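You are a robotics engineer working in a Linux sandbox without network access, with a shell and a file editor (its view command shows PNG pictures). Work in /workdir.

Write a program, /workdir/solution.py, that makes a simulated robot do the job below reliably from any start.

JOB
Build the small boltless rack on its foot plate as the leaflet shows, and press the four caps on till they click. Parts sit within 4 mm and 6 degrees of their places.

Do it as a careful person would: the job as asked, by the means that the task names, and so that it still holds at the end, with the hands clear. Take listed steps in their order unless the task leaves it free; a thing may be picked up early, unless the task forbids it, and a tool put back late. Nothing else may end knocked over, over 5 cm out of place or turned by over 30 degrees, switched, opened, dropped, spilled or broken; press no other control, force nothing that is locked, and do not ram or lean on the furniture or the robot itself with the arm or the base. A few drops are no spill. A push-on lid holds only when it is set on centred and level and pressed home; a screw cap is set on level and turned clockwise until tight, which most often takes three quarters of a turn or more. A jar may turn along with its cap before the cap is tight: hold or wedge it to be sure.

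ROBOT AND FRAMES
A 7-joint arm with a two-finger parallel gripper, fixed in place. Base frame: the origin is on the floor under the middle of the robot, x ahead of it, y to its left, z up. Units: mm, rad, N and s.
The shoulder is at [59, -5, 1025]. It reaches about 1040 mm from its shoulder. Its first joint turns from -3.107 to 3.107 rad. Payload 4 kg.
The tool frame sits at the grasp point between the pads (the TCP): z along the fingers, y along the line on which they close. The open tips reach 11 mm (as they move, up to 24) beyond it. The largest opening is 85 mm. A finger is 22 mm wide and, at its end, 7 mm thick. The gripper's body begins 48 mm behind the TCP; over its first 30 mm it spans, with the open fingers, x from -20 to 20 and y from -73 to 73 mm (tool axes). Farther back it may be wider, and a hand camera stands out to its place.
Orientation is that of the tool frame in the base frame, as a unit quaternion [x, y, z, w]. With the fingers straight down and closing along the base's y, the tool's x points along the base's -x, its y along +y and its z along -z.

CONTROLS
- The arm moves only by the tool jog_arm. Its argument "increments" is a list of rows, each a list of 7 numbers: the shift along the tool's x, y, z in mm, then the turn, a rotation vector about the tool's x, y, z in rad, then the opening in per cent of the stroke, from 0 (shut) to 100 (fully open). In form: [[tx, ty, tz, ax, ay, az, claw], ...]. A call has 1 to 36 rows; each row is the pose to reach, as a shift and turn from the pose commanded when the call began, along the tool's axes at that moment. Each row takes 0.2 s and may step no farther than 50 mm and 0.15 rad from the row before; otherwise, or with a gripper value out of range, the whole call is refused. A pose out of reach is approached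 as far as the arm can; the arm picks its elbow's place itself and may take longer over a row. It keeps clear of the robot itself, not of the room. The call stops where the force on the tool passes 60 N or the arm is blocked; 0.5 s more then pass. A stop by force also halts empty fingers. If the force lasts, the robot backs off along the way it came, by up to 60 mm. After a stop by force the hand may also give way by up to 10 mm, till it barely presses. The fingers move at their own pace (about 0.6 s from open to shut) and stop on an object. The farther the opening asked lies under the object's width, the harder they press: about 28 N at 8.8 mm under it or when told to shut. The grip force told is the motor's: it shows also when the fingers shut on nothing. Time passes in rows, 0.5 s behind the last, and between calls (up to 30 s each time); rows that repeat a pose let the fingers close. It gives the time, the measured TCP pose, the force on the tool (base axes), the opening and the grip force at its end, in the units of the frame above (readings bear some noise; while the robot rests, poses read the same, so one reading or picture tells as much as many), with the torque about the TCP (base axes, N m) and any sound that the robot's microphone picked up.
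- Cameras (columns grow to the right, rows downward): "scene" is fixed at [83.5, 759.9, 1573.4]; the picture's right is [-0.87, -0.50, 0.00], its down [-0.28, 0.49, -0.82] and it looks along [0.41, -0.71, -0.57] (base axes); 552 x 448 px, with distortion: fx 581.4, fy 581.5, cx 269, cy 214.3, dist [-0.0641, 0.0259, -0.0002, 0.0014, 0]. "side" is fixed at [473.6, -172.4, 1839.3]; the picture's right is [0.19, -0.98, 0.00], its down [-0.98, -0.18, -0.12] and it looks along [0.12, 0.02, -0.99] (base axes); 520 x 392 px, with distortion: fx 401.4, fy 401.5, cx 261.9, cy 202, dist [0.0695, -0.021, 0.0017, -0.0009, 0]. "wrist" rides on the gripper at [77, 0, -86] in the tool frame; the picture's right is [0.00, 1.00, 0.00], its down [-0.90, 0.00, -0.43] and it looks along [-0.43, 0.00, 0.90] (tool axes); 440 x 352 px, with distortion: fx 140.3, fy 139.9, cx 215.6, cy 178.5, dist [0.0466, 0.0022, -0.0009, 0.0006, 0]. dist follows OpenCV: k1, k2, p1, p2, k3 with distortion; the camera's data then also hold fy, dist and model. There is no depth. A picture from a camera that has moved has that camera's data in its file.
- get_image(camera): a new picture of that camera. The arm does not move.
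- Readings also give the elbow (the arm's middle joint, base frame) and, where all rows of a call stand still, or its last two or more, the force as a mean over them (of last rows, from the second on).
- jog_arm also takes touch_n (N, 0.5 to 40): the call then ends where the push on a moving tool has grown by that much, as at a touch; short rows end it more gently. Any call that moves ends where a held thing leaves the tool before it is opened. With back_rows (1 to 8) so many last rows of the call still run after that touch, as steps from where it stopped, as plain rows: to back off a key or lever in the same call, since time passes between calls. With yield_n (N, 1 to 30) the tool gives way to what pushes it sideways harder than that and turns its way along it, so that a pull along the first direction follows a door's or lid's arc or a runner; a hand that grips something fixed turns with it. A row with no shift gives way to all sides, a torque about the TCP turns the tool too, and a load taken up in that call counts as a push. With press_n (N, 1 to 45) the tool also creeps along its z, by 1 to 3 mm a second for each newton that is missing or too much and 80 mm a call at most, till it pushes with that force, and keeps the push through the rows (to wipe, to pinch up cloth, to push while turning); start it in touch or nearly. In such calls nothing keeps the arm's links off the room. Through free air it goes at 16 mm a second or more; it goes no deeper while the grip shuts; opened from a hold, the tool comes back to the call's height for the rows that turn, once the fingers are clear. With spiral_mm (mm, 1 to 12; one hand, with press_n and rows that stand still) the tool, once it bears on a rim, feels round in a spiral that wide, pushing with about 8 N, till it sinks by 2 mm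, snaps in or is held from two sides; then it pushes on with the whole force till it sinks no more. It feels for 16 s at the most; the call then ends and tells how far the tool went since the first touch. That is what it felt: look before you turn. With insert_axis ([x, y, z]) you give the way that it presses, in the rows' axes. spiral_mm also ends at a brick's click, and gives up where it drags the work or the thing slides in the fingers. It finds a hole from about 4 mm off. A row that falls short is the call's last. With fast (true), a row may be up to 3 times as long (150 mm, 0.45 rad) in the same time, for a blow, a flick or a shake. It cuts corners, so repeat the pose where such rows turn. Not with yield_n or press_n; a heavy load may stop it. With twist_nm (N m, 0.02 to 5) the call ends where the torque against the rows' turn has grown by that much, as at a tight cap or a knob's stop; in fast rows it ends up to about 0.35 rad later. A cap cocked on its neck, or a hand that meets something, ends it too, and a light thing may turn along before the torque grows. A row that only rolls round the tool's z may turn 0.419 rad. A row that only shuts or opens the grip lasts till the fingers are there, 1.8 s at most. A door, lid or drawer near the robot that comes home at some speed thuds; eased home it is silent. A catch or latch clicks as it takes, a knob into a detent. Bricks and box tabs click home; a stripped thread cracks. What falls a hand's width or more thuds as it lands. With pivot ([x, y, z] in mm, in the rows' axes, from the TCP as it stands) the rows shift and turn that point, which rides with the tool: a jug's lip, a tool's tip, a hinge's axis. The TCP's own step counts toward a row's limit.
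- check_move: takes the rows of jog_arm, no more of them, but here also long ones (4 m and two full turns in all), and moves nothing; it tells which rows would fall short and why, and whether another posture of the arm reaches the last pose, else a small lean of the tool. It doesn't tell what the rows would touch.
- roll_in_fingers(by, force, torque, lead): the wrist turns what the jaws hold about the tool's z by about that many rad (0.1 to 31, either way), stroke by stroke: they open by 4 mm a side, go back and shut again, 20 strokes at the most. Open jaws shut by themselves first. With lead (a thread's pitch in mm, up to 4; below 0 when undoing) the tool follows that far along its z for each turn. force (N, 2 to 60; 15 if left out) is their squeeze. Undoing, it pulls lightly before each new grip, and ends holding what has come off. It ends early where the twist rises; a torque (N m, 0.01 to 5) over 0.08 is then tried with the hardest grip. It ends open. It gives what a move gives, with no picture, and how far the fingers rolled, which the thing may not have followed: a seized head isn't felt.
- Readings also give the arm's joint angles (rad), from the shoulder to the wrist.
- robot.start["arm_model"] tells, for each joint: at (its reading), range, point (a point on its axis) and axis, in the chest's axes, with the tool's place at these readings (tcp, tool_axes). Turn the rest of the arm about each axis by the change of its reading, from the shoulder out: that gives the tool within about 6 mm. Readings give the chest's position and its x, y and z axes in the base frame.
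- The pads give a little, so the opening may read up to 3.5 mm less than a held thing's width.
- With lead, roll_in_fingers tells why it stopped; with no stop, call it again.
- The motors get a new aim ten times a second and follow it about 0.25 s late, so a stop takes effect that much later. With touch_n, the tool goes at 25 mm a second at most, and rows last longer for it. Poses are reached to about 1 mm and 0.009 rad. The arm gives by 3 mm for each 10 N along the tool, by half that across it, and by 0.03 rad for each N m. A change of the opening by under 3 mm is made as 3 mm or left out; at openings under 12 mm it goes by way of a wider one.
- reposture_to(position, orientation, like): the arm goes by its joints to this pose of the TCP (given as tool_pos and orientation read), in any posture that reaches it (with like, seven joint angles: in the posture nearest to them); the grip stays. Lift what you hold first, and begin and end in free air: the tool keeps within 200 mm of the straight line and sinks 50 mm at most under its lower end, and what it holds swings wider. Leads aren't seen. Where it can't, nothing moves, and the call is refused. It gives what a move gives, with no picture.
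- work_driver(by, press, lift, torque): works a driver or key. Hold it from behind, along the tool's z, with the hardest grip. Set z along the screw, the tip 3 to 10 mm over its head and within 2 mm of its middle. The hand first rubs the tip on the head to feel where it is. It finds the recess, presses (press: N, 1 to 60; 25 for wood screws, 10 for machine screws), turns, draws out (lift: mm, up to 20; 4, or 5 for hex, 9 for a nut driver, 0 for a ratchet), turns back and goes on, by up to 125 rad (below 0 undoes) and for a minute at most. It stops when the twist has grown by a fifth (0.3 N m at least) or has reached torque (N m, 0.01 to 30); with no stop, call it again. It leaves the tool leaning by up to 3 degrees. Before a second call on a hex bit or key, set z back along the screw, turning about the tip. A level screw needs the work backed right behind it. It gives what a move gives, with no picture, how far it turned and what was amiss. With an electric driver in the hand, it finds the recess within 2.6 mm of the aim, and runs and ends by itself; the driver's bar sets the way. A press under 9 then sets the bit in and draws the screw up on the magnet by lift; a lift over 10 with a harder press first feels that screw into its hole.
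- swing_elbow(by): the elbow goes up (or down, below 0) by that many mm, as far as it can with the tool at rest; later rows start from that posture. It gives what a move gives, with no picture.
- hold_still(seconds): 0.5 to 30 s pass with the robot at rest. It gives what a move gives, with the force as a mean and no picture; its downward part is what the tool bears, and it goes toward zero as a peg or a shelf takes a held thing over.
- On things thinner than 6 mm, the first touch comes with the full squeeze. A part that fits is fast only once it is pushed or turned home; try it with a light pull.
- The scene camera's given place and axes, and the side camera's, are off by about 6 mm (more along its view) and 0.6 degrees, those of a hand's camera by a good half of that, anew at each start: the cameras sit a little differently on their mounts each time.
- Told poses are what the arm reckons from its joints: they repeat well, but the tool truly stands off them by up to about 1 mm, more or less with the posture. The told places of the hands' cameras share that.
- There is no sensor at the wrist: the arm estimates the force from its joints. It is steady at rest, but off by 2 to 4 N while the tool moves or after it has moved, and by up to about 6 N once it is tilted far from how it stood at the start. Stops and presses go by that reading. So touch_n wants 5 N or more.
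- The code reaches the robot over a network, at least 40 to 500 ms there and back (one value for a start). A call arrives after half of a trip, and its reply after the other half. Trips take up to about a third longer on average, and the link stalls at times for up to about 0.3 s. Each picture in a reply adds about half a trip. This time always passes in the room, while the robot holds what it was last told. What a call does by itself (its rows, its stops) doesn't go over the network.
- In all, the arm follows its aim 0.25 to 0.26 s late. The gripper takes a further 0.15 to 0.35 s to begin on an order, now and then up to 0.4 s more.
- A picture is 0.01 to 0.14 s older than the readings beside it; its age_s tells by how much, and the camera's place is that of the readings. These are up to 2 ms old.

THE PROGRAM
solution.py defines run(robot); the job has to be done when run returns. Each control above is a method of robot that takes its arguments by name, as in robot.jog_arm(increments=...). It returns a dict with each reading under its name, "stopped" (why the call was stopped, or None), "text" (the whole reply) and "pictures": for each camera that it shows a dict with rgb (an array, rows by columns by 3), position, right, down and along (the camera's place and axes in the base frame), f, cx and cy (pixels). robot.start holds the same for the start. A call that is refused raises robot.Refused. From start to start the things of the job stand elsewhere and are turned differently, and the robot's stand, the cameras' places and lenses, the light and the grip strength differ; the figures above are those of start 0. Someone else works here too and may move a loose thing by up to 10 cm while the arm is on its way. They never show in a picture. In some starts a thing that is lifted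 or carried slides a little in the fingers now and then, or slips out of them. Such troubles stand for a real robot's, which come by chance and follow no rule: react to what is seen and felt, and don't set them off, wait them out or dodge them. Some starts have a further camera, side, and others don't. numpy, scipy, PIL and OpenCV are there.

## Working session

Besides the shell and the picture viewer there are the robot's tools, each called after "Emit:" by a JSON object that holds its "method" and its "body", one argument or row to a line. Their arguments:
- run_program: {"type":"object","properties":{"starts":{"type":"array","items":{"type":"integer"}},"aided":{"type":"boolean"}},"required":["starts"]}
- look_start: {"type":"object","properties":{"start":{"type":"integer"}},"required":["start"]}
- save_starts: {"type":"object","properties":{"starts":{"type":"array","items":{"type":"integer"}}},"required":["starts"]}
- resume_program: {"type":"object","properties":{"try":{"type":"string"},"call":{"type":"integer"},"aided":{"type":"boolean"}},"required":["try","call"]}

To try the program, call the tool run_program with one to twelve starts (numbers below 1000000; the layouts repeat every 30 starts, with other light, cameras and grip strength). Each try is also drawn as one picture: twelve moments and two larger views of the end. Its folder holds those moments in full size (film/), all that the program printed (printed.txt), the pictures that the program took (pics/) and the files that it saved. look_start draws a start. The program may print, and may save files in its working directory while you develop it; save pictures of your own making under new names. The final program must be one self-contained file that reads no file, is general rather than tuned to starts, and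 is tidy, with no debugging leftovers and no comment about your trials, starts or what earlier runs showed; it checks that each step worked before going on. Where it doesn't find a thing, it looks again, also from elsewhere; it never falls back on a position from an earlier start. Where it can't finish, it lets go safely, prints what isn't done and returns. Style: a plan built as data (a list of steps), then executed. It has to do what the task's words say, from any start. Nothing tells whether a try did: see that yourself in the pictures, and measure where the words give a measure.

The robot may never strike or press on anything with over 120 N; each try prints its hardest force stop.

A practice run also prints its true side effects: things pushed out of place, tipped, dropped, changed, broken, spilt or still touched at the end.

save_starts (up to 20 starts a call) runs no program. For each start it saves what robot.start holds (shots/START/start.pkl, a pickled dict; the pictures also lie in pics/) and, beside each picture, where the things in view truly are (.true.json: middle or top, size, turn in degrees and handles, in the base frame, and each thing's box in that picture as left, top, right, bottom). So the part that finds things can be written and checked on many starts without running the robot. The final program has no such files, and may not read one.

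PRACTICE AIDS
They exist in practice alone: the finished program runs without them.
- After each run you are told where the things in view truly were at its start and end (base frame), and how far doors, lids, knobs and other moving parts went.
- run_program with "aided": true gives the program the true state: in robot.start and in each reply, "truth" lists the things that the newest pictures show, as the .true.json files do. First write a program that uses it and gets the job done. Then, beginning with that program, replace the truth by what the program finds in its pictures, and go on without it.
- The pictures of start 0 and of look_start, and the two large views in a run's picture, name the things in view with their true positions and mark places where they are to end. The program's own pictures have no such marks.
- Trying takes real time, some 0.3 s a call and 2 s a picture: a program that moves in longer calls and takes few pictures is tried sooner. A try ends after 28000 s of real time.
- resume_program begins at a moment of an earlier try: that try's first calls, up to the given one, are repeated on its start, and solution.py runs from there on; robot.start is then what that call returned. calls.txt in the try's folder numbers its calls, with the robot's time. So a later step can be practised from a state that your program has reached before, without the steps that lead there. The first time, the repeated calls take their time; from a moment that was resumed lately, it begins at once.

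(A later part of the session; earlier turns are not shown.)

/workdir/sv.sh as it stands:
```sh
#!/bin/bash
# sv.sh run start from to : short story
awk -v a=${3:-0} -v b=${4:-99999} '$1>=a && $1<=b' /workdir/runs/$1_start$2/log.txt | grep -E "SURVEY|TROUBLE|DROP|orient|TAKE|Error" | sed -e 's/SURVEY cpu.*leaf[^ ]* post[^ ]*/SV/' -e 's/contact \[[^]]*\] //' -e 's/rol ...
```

```bash
cd /workdir && grep -B10 -A3 "did not close" runs/020_start132/log.txt | cut -c1-220; ./sv.sh 020 132 600 9999 250; echo; ./sv.sh 020 125 400 9999 170; grep -hE "FAIL|LOOP|NOPRESS|Error" /tmp/move1.txt /tmp/drop1.txt | cut -c1-150; wc -l /tmp/move1.txt /tmp/drop1.txt
```

```text
 671.0    .218 jog 36  [612.4, 188.0, 833.9] F [1.8, -0.4, -0.4] w 48.8 q3 0.0 mean force: [1.49, -0.03, -0.93]
 672.9    .219 jog 6  [611.9, 188.4, 812.7] F [0.0, 0.4, 1.2] w 48.8 q3 0.1 mean force: [-0.02, 0.54, 0.98]
 672.9   PIC 61
 672.9   confirm cap [-0.8, -0.1, 0.0] [-0.0, -0.0, -0.8] [ 0.98  0.8  51.24  0.01] -
 674.6    .221 jog 4  [609.7, 188.5, 811.7] F [0.6, 0.5, 0.0] w 48.8 q3 0.1 mean force: [0.5, 0.28, -0.17]
 677.1    .222 jog 9 {'touch_n': 10} [610.3, 188.5, 766.6] F [-0.5, -0.4, 0.8] w 48.8 q3 0.1 
 677.1   feel False left [-0.0, 0.1, -0.2] [-0.2, -0.1, 0.2]
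 679.1    .223 jog 3  [610.3, 188.4, 766.8] F [1.0, 0.2, 0.3] w 0.0 q3 0.1 mean force: [0.43, -0.18, 0.5]
 681.0    .224 jog 3  [610.3, 188.4, 766.9] F [1.2, -0.1, 0.3] w 48.8 q3 0.1 mean force: [1.12, -0.06, 0.27]
 682.9    .225 jog 6  [610.6, 187.6, 811.2] F [0.9, 0.5, 0.8] w 48.8 q3 0.1 mean force: [0.71, 0.58, 0.86]
 682.9 TROUBLE the fingers did not close on the cap
 682.9 RECOVER None 48.8
 685.3    .226 jog 9  [610.1, 187.5, 871.1] F [-0.6, -0.2, 0.4] w 48.8 q3 0.1 mean force: [-0.43, -0.23, 0.54]
 688.9    .227 jog 14  [533.4, 161.5, 1060.4] F [0.7, 0.4, -2.0] w 48.8 q3 -0.0 mean force: [0.43, 0.53, -1.86]
 604.6 TAKE [646,-46,748.] close 1 lean 0/0 final
 660.5 TAKE [611,188,748.] close 0 lean 0/0 final
 682.9 TROUBLE the fingers did not close on the cap
 769.3 orient cap [522,155,748.] up 1.0 0.0/-33.1
 795.0 orient cap [522,155,749.] up 1.0 0.0/-43.6
 795.0 SV deck[488,-216,886] post[506,-349,832] post[584,-122,832] post[471,-82,832] cap[421,47,748] cap[506,-350,908] cap[746,146,748] post[392,-310,832] cap[522,155,749] beam[545,-235,863] beam[432,-196,863]
 795.0 TAKE [522,155,749.] close 0 lean 11/11 final
 852.1 TAKE [746,146,748.] close 1 lean 11/11 final
 912.0 TAKE [421, 47,748.] close 1 lean 11/11 final
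1052.9 SV deck[488,-215,886] post[506,-348,832] post[584,-121,832] post[470,-82,832] cap[470,-83,908] cap[506,-349,908] cap[392,-309,908] post[392,-310,832] cap[583,-121,908] beam[545,-235,864] beam[432,-196,864]

 411.2 TAKE [ 424,-434, 752.] close 1 lean 0/0 final
 466.2 TAKE [ 506,-398, 752.] close 1 lean 0/0 final
 483.4 TROUBLE the part fell out of the fingers
 609.2 SV deck[620,-419,758] beam[530,-101,863] post[530,-221,831] post[409,19,831] post[529,19,831] post[410,-222,831] cap[674,-26,748] cap[720,-95,748] cap[825,116,748]
 609.2 TAKE [ 502,-397, 752.] close 1 lean 0/0 final
 628.8 TROUBLE the part fell out of the fingers
 750.4 SV deck[620,-419,758] beam[530,-101,863] post[530,-221,831] post[409,19,832] post[529,19,831] post[410,-221,831] cap[674,-26,748] cap[720,-95,748] cap[825,116,748]
 750.4 TAKE [ 502,-396, 752.] close 1 lean 0/0 final
 802.5 TAKE [ 620,-419, 758.] close 0 lean 11/11 final
 851.1 TAKE [489,364,748.] close 1 lean 0/0 final
 908.6 TAKE [674,-26,748.] close 1 lean 0/0 final
 962.6 TAKE [720,-95,748.] close 0 lean 0/0 final
1024.8 TAKE [825,116,748.] close 1 lean 23/23 final
1053.1 TROUBLE the part fell out of the fingers
1150.7 orient cap [771, 98,748.] up 1.0 0.0/-18.0
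1177.6 orient cap [771, 98,748.] up 1.0 0.0/-29.2
1177.6 SV deck[470,-101,885] post[530,-221,832] post[410,19,832] post[529,19,832] post[410,-221,832] cap[529,19,908] cap[409,-221,908] cap[530,-221,908] cap[771,98,748] b
1177.6 TAKE [771, 98,748.] close 0 lean 11/11 final
1344.9 SV deck[470,-101,885] post[530,-221,832] post[410,19,831] post[529,19,831] post[410,-221,832] cap[529,19,907] cap[409,-221,908] cap[530,-221,908] cap[409,18,907] b
018_start28 set cap 4 on at [417. 180. 766.] up [ 0. -1.  0.] sep 1  FAIL hemmed 125s
017_start19 set cap 4 on at [ 487. -235.  766.] up [ 0. -1.  0.] sep 1  FAIL hemmed 88s
011_start5 set cap 4 on at [467. -64. 766.] up [0. 1. 0.] sep 2  FAIL hemmed 109s
013_start10 set cap 4 on at [572. -62. 766.] up [0. 1. 0.] sep 1  FAIL hemmed 78s
  40 /tmp/move1.txt
  60 /tmp/drop1.txt
 100 total
```

```bash
cd /workdir && cat src/a_geometry.py src/c_view.py
```

```text
"""Builds the small boltless rack: four posts, two beams, the deck and four caps.

Every part is a union of boxes. The parts are found by fitting those boxes to the
camera pictures, grips and paths are chosen against the same boxes, and each step
of the plan is checked in new pictures. Units: mm, rad, N.
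"""
import contextlib
import functools
import itertools
import math
from collections import Counter, namedtuple

import cv2
import numpy as np
from scipy import ndimage
from scipy.spatial import KDTree
from scipy.spatial.transform import Rotation

# ---------------------------------------------------------------- geometry

X, Y, Z = np.eye(3)


def turn(axis, angle=1.0):
    """Rotation matrix of the rotation vector axis * angle."""
    return cv2.Rodrigues(np.asarray(axis, float) * angle)[0]


def rotvec(R):
    return Rotation.from_matrix(R).as_rotvec()


def pose(R=np.eye(3), t=(0, 0, 0)):
    T = np.eye(4)
    T[:3, :3], T[:3, 3] = R, t
    return T


def shift(t):
    return pose(t=t)


def inv(T):
    return pose(T[:3, :3].T, -T[:3, :3].T @ T[:3, 3])


def apply(T, points):
    return np.asarray(points, float) @ T[:3, :3].T + T[:3, 3]


def unit(v):
    return v / np.maximum(np.linalg.norm(v, axis=-1, keepdims=True), 1e-9)


def about(point, R):
    """The motion that turns things by R about a point."""
    return pose(R, point - R @ point)


def aligning(a, b):
    """The least rotation that takes direction a to direction b."""
    axis = np.cross(a, b)
    return turn(unit(axis), math.atan2(np.linalg.norm(axis), a @ b))


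def wrap(angle):
    return (angle + np.pi) % (2 * np.pi) - np.pi


def gap(A, B):
    """Distance and angle between two poses."""
    return np.linalg.norm(A[:3, 3] - B[:3, 3]), np.linalg.norm(rotvec(A[:3, :3].T @ B[:3, :3]))


def spaced(low, high, step):
    return np.linspace(low, high, max(2, math.ceil((high - low) / step) + 1))


def centred(low, high, step):
    count = max(1, round((high - low) / step))
    return low + (np.arange(count) + 0.5) * (high - low) / count


class Boxes:
    """Oriented boxes, for sight lines and distances."""

    def __init__(self, groups):
        """groups: pairs of a pose and an array of (low corner, high corner) in that frame."""
        groups = [(T, np.asarray(b, float)) for T, b in groups] or [(np.eye(4), np.zeros((0, 2, 3)))]
        self.R = np.concatenate([np.tile(T[:3, :3], (len(b), 1, 1)) for T, b in groups])
        self.centre = np.concatenate([apply(T, b.mean(1)) for T, b in groups])
        self.half = np.concatenate([(b[:, 1] - b[:, 0]) / 2 for T, b in groups])

    def hide(self, eye, points):
        """Which points lie behind a box as seen from the eye."""
        if not len(points) or not len(self.R):
            return np.zeros(len(points), bool)
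        rays = (points - eye).astype(np.float32)
        origin = np.einsum('bij,bi->bj', self.R, eye - self.centre)
        near, far = 0.0, 1.0
        for k in range(3):
            rate = 1 / (rays @ self.R[:, :, k].T.astype(np.float32) + 1e-9)
            a = (-self.half[:, k] - origin[:, k]).astype(np.float32) * rate
            b = (self.half[:, k] - origin[:, k]).astype(np.float32) * rate
            near, far = np.maximum(near, np.minimum(a, b)), np.minimum(far, np.maximum(a, b))
        return (near < far).any(1)

    def distance(self, points, limit=60.0):
        """Signed distance of each point to the nearest box, cut off at the limit."""
        flat = points.reshape(-1, 3).astype(np.float32)
        result = np.full(len(flat), limit, np.float32)
        if not len(flat):
            return result.reshape(points.shape[:-1])
        extent = np.einsum('bij,bj->bi', np.abs(self.R), self.half) + limit
        low, high = self.centre - extent, self.centre + extent
        x, y, z = flat.T.copy()
        for b in np.flatnonzero((low < flat.max(0)).all(1) & (high > flat.min(0)).all(1)):
            near = np.flatnonzero((z < high[b, 2]) & (x > low[b, 0]) & (x < high[b, 0])
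                                  & (y > low[b, 1]) & (y < high[b, 1]))
            d = np.abs((flat[near] - self.centre[b]) @ self.R[b]) - self.half[b]
            d = np.linalg.norm(np.maximum(d, 0), axis=1) + np.minimum(d.max(1), 0)
            result[near] = np.minimum(result[near], d)
        return result.reshape(points.shape[:-1])


# ---------------------------------------------------------------- pictures

# How much a rise, and a fall, of brightness, greenness and blueness speak for the outline of a part of each colour.
RISES = np.array([(0, 4, 0), (1, 0, 0), (0, 0, 0), (0, 0, 1.2), (0, 0, 1.2), (0, 0, 0)])
FALLS = np.array([(0, 0, 0), (0.6, 4, 0), (1, 4, 0), (1.5, 0, 0), (0.7, 0, 0), (0, 0, 1.2)])
BLUR_BIAS = 0.15  # pixels by which blur draws an outline inward
CELL = 4.0
FLOOR_PLAN = np.stack(np.meshgrid(np.arange(40, 1160, CELL), np.arange(-880, 880, CELL), indexing='ij'), -1)

Agreement = namedtuple('Agreement', 'outline colour judged bare')


def ramp(value, zero, one):
    return np.clip((value - zero) / (one - zero), 0, 1)


def sample(image, uv):
    """Bilinear samples of an image at an array of pixel positions."""
    flat = uv.reshape(-1, 2).astype(np.float32)
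    count = len(flat)
    grid = np.concatenate([flat, np.zeros((-count % 512 or 512, 2), np.float32)]).reshape(-1, 512, 2)
    values = cv2.remap(image, grid, None, cv2.INTER_LINEAR, borderMode=cv2.BORDER_REPLICATE)
    return values.reshape(grid.size // 2, -1)[:count].reshape(uv.shape[:-1] + image.shape[2:])


class Camera:
    """The hand camera's mounting error, the tint in which it sees the table, and the table's mask on the floor plan."""

    def __init__(self, pictures):
        self.error, self.table = np.eye(4), np.ones(FLOOR_PLAN.shape[:2], bool)
        logs = np.concatenate([np.log(cv2.blur(p['rgb'], (5, 5))[::3, ::3].reshape(-1, 3) + 4.0) for p in pictures])
        tints = logs - logs.mean(1, keepdims=True)
        tints = tints[(logs.mean(1) > 4.2) & (np.abs(tints[:, 2] - tints[:, 0]) < 0.35)]
        self.tint = np.median(tints[tints[:, 1] > np.percentile(tints[:, 1], 96) - 0.025], 0)


class View:
    """One picture of the hand camera, with maps of how well each pixel suits each colour."""

    def __init__(self, camera, picture, tool, opening):
        self.camera, self.tool, self.opening = camera, tool, opening
        self.hand = Boxes([(tool, np.array(finger_boxes(opening) + body_boxes(opening)) + [[-0.7], [0.7]])])
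        u, _, v = np.linalg.svd(np.array([picture['right'], picture['down'], picture['along']], float).T)
        self.told = pose(u @ v, picture['position'])
        self.focal = np.array([picture['f'], picture.get('fy', picture['f'])])
        self.middle = np.array([picture['cx'], picture['cy']])
        self.lens = np.array(picture.get('dist', np.zeros(5)), float)
        rgb = picture['rgb'].astype(np.float32)
        self.size = np.array(rgb.shape[1::-1])
        mix = np.array([[1 / 3, -0.5, -1], [1 / 3, 1, 0], [1 / 3, -0.5, 1]], np.float32)
        balanced = (rgb + 4) / np.exp(camera.tint).astype(np.float32)
        light, green, blue = np.moveaxis(np.log(cv2.GaussianBlur(balanced, (0, 0), 0.7)) @ mix, 2, 0)
        table = (np.abs(green) < 0.04) & (np.abs(blue) < 0.08) & (light > 4)
        level = np.median(light[table]) if table.sum() > 300 else 5.0
        light = light - level
        self.features = balanced @ mix / np.float32(np.exp(level))
        plain = ramp(np.abs(blue), 0.32, 0.2)
        neutral = plain * ramp(green, -0.05, -0.09)
        self.suits = np.stack([
            plain * ramp(green, -0.09, -0.05) * ramp(light, -0.95, -0.65),
            neutral * ramp(light, -0.55, -0.2) * ramp(blue, -0.17, -0.11),
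            neutral * ramp(light, -1.2, -0.9) * ramp(light, 0.2, 0.0),
            plain * np.maximum(ramp(light, -0.65, -0.9), neutral * ramp(light, -0.3, -0.6)),
            ramp(blue, 0.2, 0.36),
            ramp(blue, -0.3, -0.45),
            np.ones_like(light)], 2).astype(np.float32)
        self.clear = self.suits * self.unhidden()[..., None]

    def unhidden(self):
        """Mask of the pixels that the hand does not cover."""
        pixels = np.stack(np.meshgrid(*[np.arange(1.5, n, 4) for n in self.size]), -1)
        flat = cv2.undistortPoints((pixels.reshape(-1, 1, 2) - self.middle) / self.focal, np.eye(3), self.lens)[:, 0]
        covered = self.hand.hide(self.eye, apply(self.T, 400 * np.c_[flat, np.ones(len(flat))]))
        covered = cv2.dilate(covered.reshape(pixels.shape[:2]).astype(np.uint8), np.ones((3, 3)))
        return 1 - cv2.resize(covered, tuple(self.size), interpolation=cv2.INTER_NEAREST)

    @property
    def T(self):
        return self.told @ self.camera.error

    @property
    def eye(self):
        return self.T[:3, 3]

    def project(self, points):
        """Pixel positions of points, and which of them fall into the picture."""
        local = apply(inv(self.T), points)
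        depth = np.maximum(local[..., 2], 1e-3)
        x, y = local[..., 0] / depth, local[..., 1] / depth
        r2 = x * x + y * y
        ahead = (depth > 10) & (r2 < ((self.size / self.focal) ** 2).sum() / 3)
        r2 = np.minimum(r2, 9)
        k1, k2, p1, p2, k3 = self.lens
        radial = 1 + r2 * (k1 + r2 * (k2 + r2 * k3))
        uv = np.stack([x * radial + 2 * p1 * x * y + p2 * (r2 + 2 * x * x),
                       y * radial + 2 * p2 * x * y + p1 * (r2 + 2 * y * y)], -1) * self.focal + self.middle
        return uv, ahead & (uv > 3).all(-1) & (uv < self.size - 4).all(-1)

    def sees(self, points, blockers):
        """Which points are in the picture and hidden neither by the hand nor by the blockers."""
        seen = self.project(points)[1]
        for boxes in (self.hand, blockers):
            seen[seen] = ~boxes.hide(self.eye, points[seen])
        return seen

    def against_table(self, points, screens):
        """Which points have the table as their backdrop, and not the floor or one of the screens."""
        rays = points - self.eye
        ends = self.eye + rays * (TABLE - self.eye[2]) / np.minimum(rays[:, 2:], -1)
        cells = ((ends[:, :2] - FLOOR_PLAN[0, 0]) / CELL).round().astype(int)
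        cells = np.clip(cells, 0, np.array(self.camera.table.shape) - 1)
        return self.camera.table[tuple(cells.T)] & ~screens.hide(self.eye, ends)


def visible_edges(view, shape, T, blockers):
    """The edge samples of a shape that show in a view.

    Returns the points and directions in the shape's frame, a direction along the brighter
    or only visible face, the colours, and which samples lie on the outline.
    """
    eye = apply(inv(T), view.eye)
    rays = eye - shape.marks[:, :3]
    squares = (rays ** 2).sum(1)
    e = np.r_[shape.edges, shape.marks[(squares < 280 ** 2) & ((rays * shape.marks[:, 6:9]).sum(1) > squares / 1000)]]
    sight = unit(eye - e[:, :3])
    n1, n2 = e[:, 6:9], e[:, 9:12]
    f1, f2 = (sight * n1).sum(1), (sight * n2).sum(1)
    outline = f1 * f2 < 0
    brighter = (n1 - n2) @ T[2, :3]
    crease = (np.minimum(f1, f2) > 0.25) & (np.abs(brighter) > 0.6)
    keep = outline | crease
    keep[keep] = view.sees(apply(T, (e[:, :3] + 0.25 * (n1 + n2))[keep]), blockers)
    first = np.where(outline, f1 > 0, brighter > 0)[:, None]
    inward = np.where(outline[:, None], -(n1 + n2), np.where(first, -n2, -n1))
    return e[keep, :3], e[keep, 3:6], inward[keep], e[keep, 12].astype(int), outline[keep]


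def pad_edges(opening):
    """Edge samples of the finger pads in the tool frame, in the form of visible_edges."""
    w, tip = opening / 2, tip_reach(opening)
    rows = []
    for s in (-1, 1):
        rows += [((11, s * (w + y), tip - 37.7), Y, Z, False) for y in (2, 3, 4, 5, 6)]
        rows += [((11, s * (w + 1.3), tip - z), Z, s * Y, False) for z in range(8, 35, 3)]
        rows += [((-11, s * (w + 0.3), tip - z), Z, X, True) for z in range(6, 30, 3)]
        rows += [((x, s * (w + 0.3), tip), X, -Z, True) for x in range(-6, 7, 3)]
    points, along, inward, outline = (np.array(column) for column in zip(*rows))
    return points, along, inward, np.full(len(rows), DARK), outline


def match_edges(view, T, edges, reach):
    """Looks across each edge sample for its edge in the picture, some `reach` pixels each way.

    Returns the points, their outward pixel normals, the offsets found and their weights.
    """
    points, along, inward, colours, outline = edges
    P = apply(T, points)
    uv = view.project(P)[0]
    tangent = view.project(apply(T, points + along))[0] - uv
    density = np.minimum(1, 1.5 * np.linalg.norm(tangent, axis=1))
    tangent = unit(tangent)
    normal = tangent[:, ::-1] * (1, -1)
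    normal *= -np.sign(((view.project(apply(T, points + inward))[0] - uv) * normal).sum(1))[:, None]
    half = math.ceil(4 * reach) + 5
    offsets = np.arange(-half, half + 1) / 2
    line = uv[:, None] + offsets[:, None] * normal[:, None]
    profile = sum(sample(view.features, line + s * tangent[:, None]) for s in (-0.8, 0.8)) / 2
    change = profile[:, :-2] - profile[:, 2:]
    rises, falls = np.where(outline[:, None], RISES[colours], (1, 0, 0)), outline[:, None] * FALLS[colours]
    strength = np.linalg.norm(np.maximum(change * rises[:, None], -change * falls[:, None]), axis=2)
    suits = sample(view.suits, line)
    suits[..., WHITE] = np.maximum(suits[..., WHITE], 0.8 * suits[..., GREY])  # white in the shade
    suits = suits[np.arange(len(uv)), :, colours]
    inside = np.maximum(suits[:, :-8], suits[:, 2:-6])
    before, middle, after = strength[:, 2:-4], strength[:, 3:-3], strength[:, 4:-2]
    score = (middle >= before) * (middle > after) * ramp(middle, 0.03, 0.15) * (0.1 + 0.9 * inside)
    beyond = np.minimum(suits[:, 7:-1], suits[:, 8:])
    score *= 1 - 0.5 * beyond * outline[:, None]
    best = (score * (1 + middle) * np.exp(-0.5 * (offsets[4:-4] / reach) ** 2)).argmax(1)
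    a, b, c, weight = (v[np.arange(len(uv)), best] for v in (before, middle, after, score))
    found = offsets[4:-4][best] + 0.25 * np.clip((a - c) / np.minimum(a - 2 * b + c, -1e-6), -1, 1)
    return P, normal, found + BLUR_BIAS * outline, weight, density


def stiffness(T, move, twist, pivot=(0, 0, 0)):
    """Information matrix of a pose that is known to `move` mm and `twist` rad about a pivot, in the axes of T."""
    R = T[:3, :3].T
    lever = np.cross(np.eye(3), np.asarray(pivot, float)).T
    rows = np.block([[R, R @ lever], [np.zeros((3, 3)), R]]) / np.r_[move * np.ones(3), twist * np.ones(3)][:, None]
    return rows.T @ rows


RESTING = stiffness(np.eye(4), (30, 30, 0.15), (0.002, 0.002, 1))
UPRIGHT = stiffness(np.eye(4), (30, 30, 10), (0.01, 0.01, 1))
FREE = stiffness(np.eye(4), 20, 0.3)


def edge_terms(view, T, centre, edges, reach):
    """Offsets of edge samples, their weights, and their slopes for moves of the thing and of the camera."""
    P, normal, found, weight, density = match_edges(view, T, edges, reach)
    local = apply(inv(view.T), P)
    slope = normal * view.focal / local[:, 2:]
    slope = np.c_[slope, -(slope * local[:, :2]).sum(1) / local[:, 2]]
    pull = slope @ view.T[:3, :3].T
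    return found, weight * density, np.c_[pull, np.cross(P - centre, pull)], -np.c_[slope, np.cross(local, slope)]


def fit(priors, views, scenery, reaches=(3, 2, 1.5, 1, 0.7), calibrate=False):
    """Moves parts, and if asked the camera on its mount, till their edges meet those in the views.

    priors maps each part to the information matrix that ties it to its present pose;
    scenery lists the other things that may hide them.
    """
    if not views:
        return
    parts, camera = list(priors), views[0].camera
    ties = [priors[p] for p in parts] + [stiffness(np.eye(4), 3, 0.006)]
    moved, mount = np.zeros((len(ties), 6)), 6 * len(parts) + np.arange(6)
    moved[-1] = calibrate * np.r_[camera.error[:3, 3], rotvec(camera.error[:3, :3])]
    for stage, reach in enumerate(reaches):
        if stage % 2 == 0:
            blockers = Boxes([(p.T, p.shape.boxes) for p in dict.fromkeys(parts + list(scenery))])
            shown = [(i, view, visible_edges(view, part.shape, part.T, blockers))
                     for i, part in enumerate(parts) for view in views]
        terms = []
        for i, view, edges in shown:
            if len(edges[0]) >= 6:
                found, weight, by_part, by_camera = edge_terms(view, parts[i].T, parts[i].centre, edges, reach)
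                terms.append((found, weight, np.c_[by_part, calibrate * by_camera], np.r_[6 * i + np.arange(6), mount]))
        for view in views if calibrate else ():
            found, weight, _, by_camera = edge_terms(view, view.tool, 0, pad_edges(view.opening), reach + 1)
            terms.append((found, 8 * weight, by_camera, mount))
        step = np.zeros(moved.size)
        for _ in range(4):
            H, g = np.zeros((moved.size,) * 2), np.zeros(moved.size)
            for k, tie in enumerate(ties):
                H[6 * k:6 * k + 6, 6 * k:6 * k + 6] = tie
                g[6 * k:6 * k + 6] = -tie @ moved[k]
            for found, weight, J, columns in terms:
                w = weight / (1 + ((found - J @ step[columns]) / (0.6 * reach)) ** 2) ** 2 / reach ** 2
                H[np.ix_(columns, columns)] += J.T @ (J * w[:, None])
                g[columns] += J.T @ (found * w)
            step = np.linalg.solve(H, g)
        step = step.reshape(-1, 6)
        moved += step
        for part, d in zip(parts, step):
            part.T = shift(d[:3]) @ about(part.centre, turn(d[3:])) @ part.T
        camera.error = camera.error @ pose(turn(step[-1, 3:]), step[-1, :3])


def agreement(part, views, scenery):
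    """How well a part's pose explains the views.

    Returns the share of its outline found in place, the share of its faces that show in their
    colour, how many outline samples could be judged, and the share of its faces that show bare table.
    """
    blockers = Boxes([(p.T, p.shape.boxes) for p in dict.fromkeys([part] + list(scenery))])
    screens = Boxes([(p.T, p.shape.boxes) for p in scenery if p.shape is LEAFLET and p is not part])
    faces = part.shape.faces
    P, N = apply(part.T, faces[:, :3] + 0.3 * faces[:, 3:6]), faces[:, 3:6] @ part.T[:3, :3].T
    met = judged = coloured = bare = area = 0.0
    for view in views:
        edges = visible_edges(view, part.shape, part.T, blockers)
        if len(edges[0]) >= 6:
            points, _, found, weight, density = match_edges(view, part.T, edges, 1.0)
            counted = density * edges[4]
            if part.shape is POST:  # it hardly shows against the floor or the leaflet
                counted *= 0.2 + 0.8 * view.against_table(points, screens)
            met += (counted * ramp(weight, 0.05, 0.4) * ramp(np.abs(found), 1.4, 0.6)).sum()
            judged += counted.sum()
        facing = (unit(view.eye - P) * N).sum(1)
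        seen = facing > 0.1
        seen[seen] = view.sees(P[seen], blockers)
        size = (facing * np.minimum(1, 1.5 * view.focal[0] / np.linalg.norm(view.eye - P, axis=1)) ** 2)[seen]
        suits = sample(view.suits, view.project(P[seen])[0])
        coloured += size @ suits[np.arange(len(size)), faces[seen, 6].astype(int)]
        bare += size @ suits[:, GREEN]
        area += size.sum()
    return Agreement(met / max(judged, 1e-6), coloured / max(area, 1e-6), judged, bare / max(area, 1))
```

```bash
cd /workdir && cat src/d_find.py
```

```text
# ---------------------------------------------------------------- finding things

LAYERS = TABLE + np.arange(4, 200, CELL)


def at_height(xy, z):
    return np.concatenate([xy, np.full(xy.shape[:-1] + (1,), z)], -1)


def evidence(points, views, blockers=Boxes([])):
    """For each point and colour, the share of the views of it that show this colour; and their number."""
    flat = points.reshape(-1, 3)
    total = np.zeros((len(flat), 7), np.float32)
    for view in views:
        uv, seen = view.project(flat)
        seen[seen] = ~blockers.hide(view.eye, flat[seen])
        total[seen] += sample(view.clear, uv[seen])
    total = total.reshape(points.shape[:-1] + (7,))
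    return total[..., :6] / np.maximum(total[..., 6:], 1), total[..., 6]


def table_top(views):
    """Mask of the table on the floor plan."""
    green = ndimage.binary_opening(evidence(at_height(FLOOR_PLAN, TABLE), views)[0][..., GREEN] > 0.6, iterations=3)
    labels, count = ndimage.label(green)
    sizes = np.bincount(labels.ravel())
    mask = np.zeros(green.shape, np.uint8)
    cells = np.argwhere(green & (sizes[labels] > 0.1 * sizes[1:].max(initial=0)))
    if len(cells):
        cv2.fillConvexPoly(mask, cv2.convexHull(cells[:, ::-1].astype(np.int32)), 1)
    return mask > 0


def quality(part, views, scenery):
    """One figure for how well the views bear a part's pose out; about 0.8 where it is right."""
    seen = agreement(part, views, scenery)
    return seen.outline * ramp(seen.colour, 0.2, 0.6) * ramp(seen.judged, 5, 25)


def best_fit(shape, guesses, prior, views, scenery):
    """Fits each guessed pose, and returns the part that fits best with its quality."""
    fitted = []
    for T in guesses:
        part = Part(shape, T)
        near = sorted((v for v in views if sample(v.clear, v.project(part.centre[None])[0])[0, 6] > 0.5
                       and v.project(part.centre)[1]), key=lambda v: np.linalg.norm(v.eye - part.centre))[:8]
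        fit({part: prior}, near, scenery, (3, 2, 1.5, 1))
        fitted.append((quality(part, near, scenery), len(fitted), part, near))
    finalists = []
    for _, _, part, near in sorted(fitted, reverse=True)[:3]:
        fit({part: prior}, near, scenery, (1.5, 1, 0.7))
        finalists.append((quality(part, views, scenery), len(finalists), part))
    score, _, part = max(finalists)
    return part, score


def plausible(part, others):
    """Whether a part would rest on something, and be neither inside another one nor a print on the leaflet."""
    solids = Boxes([(p.T, p.shape.solid) for p in others])
    leaflets = Boxes([(p.T, p.shape.solid) for p in others if p.shape is LEAFLET])
    points = apply(part.T, part.shape.points)
    lowest = points[:, 2].min()
    rests = lowest > TABLE - 8 and (lowest < TABLE + 22 or solids.distance(points).min() < 4)
    foreign = Boxes([(p.T, p.shape.solid) for p in others if {p.shape, part.shape} != {CAP, POST}])
    buried = np.mean(foreign.distance(part.centre + 0.6 * (points - part.centre)) < 0)
    return rests and buried < 0.35 and leaflets.distance(part.centre) > 9


def rectangles(patch, half, count=3):
    """The best places (x, y, yaw) for a rectangle in a map of a colour."""
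    span = np.arange(-(n := math.ceil((np.hypot(*half) + 20) / CELL)), n + 1) * CELL
    dx, dy = np.meshgrid(span, span, indexing='ij')
    best, yaws = np.full(patch.shape, -1.0), np.zeros(patch.shape)
    for yaw in np.arange(0, np.pi, np.pi / 60):
        c, s = math.cos(yaw), math.sin(yaw)
        beyond = np.maximum(np.abs(c * dx + s * dy) - half[0], np.abs(c * dy - s * dx) - half[1])
        inside, rim, ring = beyond < 0, (beyond < 0) & (beyond > -16), (beyond >= 0) & (beyond < 16)
        kernel = 0.5 * inside / inside.sum() + 0.5 * rim / rim.sum() - 0.8 * ring / ring.sum()
        score = cv2.filter2D(patch, -1, kernel.astype(np.float32), borderType=cv2.BORDER_CONSTANT)
        yaws[score > best] = yaw
        best = np.maximum(best, score)
    peaks = np.argwhere((best == ndimage.maximum_filter(best, 15)) & (best > 0.2))
    peaks = sorted(map(tuple, peaks), key=lambda cell: -best[cell])[:count]
    return [(*FLOOR_PLAN[cell], yaws[cell]) for cell in peaks]


def find_flat(shape, views, known):
    """Looks for the plate, the deck, the holder or the leaflet."""
    solids, table = Boxes([(p.T, p.shape.solid) for p in known]), views[0].camera.table
    half = (210, 20) if shape is LEAFLET else shape.high[:2]
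    for lift in (0, 25, 130, 165) if shape is DECK else (0,):
        points = at_height(FLOOR_PLAN[table], TABLE + lift + (2 if shape is LEAFLET else 12))
        patch = np.zeros(table.shape, np.float32)
        patch[table] = evidence(points, views, solids)[0][:, shape.colour]
        guesses = []
        for x, y, yaw in rectangles(patch, half):
            if shape is LEAFLET:
                yaw += np.pi * (y * math.cos(yaw) < x * math.sin(yaw))
                foot = pose(turn(Z, yaw), (x, y, TABLE)) @ pose(turn(X, -LEAFLET_LEAN), (0, -20, 5))
                guesses += [foot @ shift((slide, 0, 0)) for slide in (-15, 0, 15)]
            else:
                turns = (0, np.pi / 2) if shape is HOLDER else (0,)
                guesses += [pose(turn(Z, yaw + more), (x, y, TABLE + lift)) for more in turns]
        if guesses:
            part, score = best_fit(shape, guesses, FREE if lift else RESTING, views, known)
            if shape is DECK:
                tilted, better = best_fit(shape, [part.T], FREE, views, known)
                part, score = (tilted, better) if better > score + 0.08 else (part, score)
            if score > 0.3 and (shape is LEAFLET or plausible(part, known)):
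                return part
    return None


def carve(views, region):
    """Indices of the cells over a region of the floor plan through which the table is not seen."""
    columns = np.argwhere(region)
    cells = []
    for k, z in enumerate(LAYERS):
        left, green = np.arange(len(columns)), np.zeros(len(columns))
        points = at_height(FLOOR_PLAN[region], z)
        for view in views:
            uv, seen = view.project(points[left])
            green[left[seen]] += sample(view.clear, uv[seen])[:, GREEN]
            left = left[green[left] < 1.5]
        cells.append(np.c_[columns[left], np.full(len(left), k)])
    return np.concatenate(cells)


def slender_cells(colour, cells, region, views, known):
    """Centres and weights of the cells that belong to something small of a colour, not yet known."""
    points = np.c_[FLOOR_PLAN[cells[:, 0], cells[:, 1]], LAYERS[cells[:, 2]]]
    share = evidence(points, views)[0][:, colour]
    maybe = share > 0.25
    for part in known:
        margin = 12 if part.shape is LEAFLET else 3
        maybe[maybe] = Boxes([(part.T, part.shape.solid)]).distance(points[maybe], 15) > margin
    cells, points = cells[maybe], points[maybe]
    share, count = evidence(points, views, Boxes([(p.T, p.shape.solid) for p in known]))
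    volume = np.zeros(FLOOR_PLAN.shape[:2] + LAYERS.shape, np.float32)
    volume[tuple(cells.T)] = ramp(share[:, colour], 0.4, 0.9) * (count > 1.5)
    around = np.maximum(volume, ~region[..., None])
    contrast = ndimage.uniform_filter(volume, 3) - 1.5 * ndimage.uniform_filter(around, 15, mode='constant')
    weight = contrast[tuple(cells.T)]
    return points[weight > 0.25], weight[weight > 0.25]


def strongest_rod(points, weight, length, rng):
    """Middle, axis and members of the rod of that length which holds most of the weighted points."""
    seeds = points[rng.choice(len(points), (2, 6000), p=weight / weight.sum())]
    spans = np.linalg.norm(seeds[1] - seeds[0], axis=1)
    pairs = seeds[:, (spans > 0.25 * length) & (spans < length)][:, :500]
    middles = np.r_[pairs.mean(0), at_height(seeds[0, :100, :2], TABLE + length / 2)]
    axes = np.r_[unit(pairs[1] - pairs[0]), np.tile(Z, (100, 1))]

    def members(middle, axis, radius):
        along = (points - middle) @ axis
        return (np.abs(along) < length / 2 + 6) & (((points - middle) ** 2).sum(1) - along ** 2 < radius ** 2)

    middle, axis = max(zip(middles, axes), key=lambda rod: weight[members(*rod, 10)].sum())
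    for _ in range(4):
        inside = members(middle, axis, 15)
        if inside.sum() < 5:
            break
        mean = np.average(points[inside], 0, weight[inside])
        axis = np.linalg.eigh(np.cov(points[inside].T, aweights=weight[inside]))[1][:, 2]
        middle = mean + axis * np.percentile((points[inside] - mean) @ axis, (2, 98)).mean()
    return middle, axis, members(middle, axis, 18)


def rod_guesses(shape, middle, axis):
    """Poses of a post or beam round a rod, and the prior to fit them with."""
    if shape is POST and abs(axis[2]) > 0.96:
        return [pose(turn(Z, yaw), (*middle[:2], TABLE + base))
                for yaw in np.arange(6) * np.pi / 6 for base in (0, 15)], UPRIGHT
    guesses = []
    for direction in (axis, -axis) if shape is POST else (axis,):
        side = unit(np.cross(Z, direction) + 1e-6)
        up = np.cross(direction, side)
        for roll in (0, 0.8, np.pi / 2, 2.4) if shape is POST else np.arange(4) * np.pi / 2:
            frame = np.c_[side, up, direction] if shape is POST else np.c_[direction, side, up]
            T = pose(turn(direction, roll) @ frame, middle) @ shift(-shape.middle)
            sunk = TABLE - apply(T, shape.corners)[:, 2].min()
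            guesses += [shift(Z * rise) @ T for rise in ((sunk, 0) if -12 < sunk < -4 else (max(sunk, 0),))]
    return guesses, FREE


def cap_guesses(middle):
    lies = [np.eye(3), turn(X, np.pi / 2)]
    guesses = []
    for lie, yaws in zip(lies, (3, 6)):
        for yaw in np.arange(yaws) * np.pi / 6:
            T = pose(turn(Z, yaw) @ lie, middle) @ shift(-CAP.middle)
            guesses.append(shift(Z * max(TABLE - apply(T, CAP.corners)[:, 2].min(), -3)) @ T)
    return guesses, stiffness(np.eye(4), 10, (0.1, 0.1, 1))


def overturned(shape, T):
    return T @ about(shape.middle, turn(X, np.pi))


def lookalikes(part):
    """The part's pose, and others that it may have been mistaken for from afar."""
    if part.shape is POST:  # its slots repeat along it
        return [T @ shift(11.25 * k * Z) for T in (part.T, overturned(POST, part.T)) for k in range(-2, 3)]
    if part.shape is BEAM:
        return [part.T] + rod_guesses(BEAM, part.centre, part.T[:3, 0])[0]
    return [part.T] + (cap_guesses(part.centre)[0] if part.shape is CAP else [])


def blackness(cap, views, scenery):
    """How strongly the views show a cap's open end as black as only its hollow is."""
    mouth, out = apply(cap.T, skin([box(8, 8, (0, 0))], 4)), -cap.T[:3, 2]
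    blockers, total = Boxes([(p.T, p.shape.boxes) for p in scenery]), 0.0
    for view in views:
        ray = view.eye - mouth.mean(0)
        pixels = 27 * view.focal[0] * (ray @ out) / (ray @ ray)
        if pixels > 4 and view.sees(mouth, blockers).all():
            light = np.percentile(sample(view.features, view.project(mouth)[0])[:, 0], 15)
            total += min(pixels, 10) * np.clip(math.log((0.12 + 0.12 * max(out[2], 0)) / light), -0.7, 0.7)
    return total


def orient(part, views, scenery):
    """Turns the pose of a cap or beam over if the views show its hollow or its hooks on the other side."""
    def support(T):
        if part.shape is CAP:
            return blackness(Part(CAP, T), views, scenery) + T[2, 2]
        seen = agreement(Part(BEAM, T), views, scenery)
        return (seen.outline - 0.5) * seen.judged + 3 * T[2, 2]

    if part.shape in (CAP, BEAM):
        part.T = max(part.T, overturned(part.shape, part.T), key=support)


def stands_on_table(part):
    return part.T[2, 2] > 0.9999 and abs(part.T[2, 3] - TABLE) < 2


def settle(part, views, scenery):
    """Sets a part level, and down on the table if that is near, unless the views speak against it."""
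    R = part.T[:3, :3]
    k = np.abs(R[2]).argmax()
    level = about(part.centre, aligning(R[:, k] * np.sign(R[2, k]), Z)) @ part.T
    hover = apply(level, part.shape.corners)[:, 2].min() - TABLE
    if abs(R[2, k]) < 0.97 or hover < -4.5 and part.shape is POST and k != 2:
        return
    T, prior = (shift(-hover * Z) @ level, RESTING) if hover < 7 else (level, UPRIGHT)
    trial, score = best_fit(part.shape, [T], prior, views, scenery)
    if score > quality(part, views, scenery) - 0.04:
        part.T = trial.T


def find_small(shape, count, points, weight, views, known, least):
    """Looks among weighted points for so many posts, beams or caps, however they lie."""
    rng, found = np.random.default_rng(len(points)), []
    for _ in range(count + (14 if shape is CAP else 5)):
        if len(found) == count or len(points) < 10:
            break
        if shape is CAP:
            near = np.linalg.norm(points - points[weight.argmax()], axis=1) < 18
            middle = np.average(points[near], 0, weight[near])
            used, (guesses, prior) = np.linalg.norm(points - middle, axis=1) < 24, cap_guesses(middle)
        else:
            middle, axis, used = strongest_rod(points, weight, (shape.high - shape.low).max(), rng)
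            guesses, prior = rod_guesses(shape, middle, axis)
        part, score = best_fit(shape, guesses, prior, views, known + found)
        if score > least and plausible(part, known + found):
            settle(part, views, known + found)
            orient(part, views, known + found)
            found.append(part)
            used |= Boxes([(part.T, shape.solid)]).distance(points) < 8
        points, weight = points[~used], weight[~used]
    return found


def missing(parts):
    return Counter(WANTED) - Counter(p.shape for p in parts)


def find_missing(parts, views, region, least):
    """Adds to the list of parts whatever of the job is not in it and shows in a region of the floor plan."""
    cells = None
    for shape, count in missing(parts).items():
        if shape in (POST, BEAM, CAP):
            cells = carve(views, region) if cells is None else cells
            points, weight = slender_cells(shape.colour, cells, region, views, parts)
            parts += find_small(shape, count, points, weight, views, parts, least)
        elif part := find_flat(shape, views, parts):
            parts.append(part)
```

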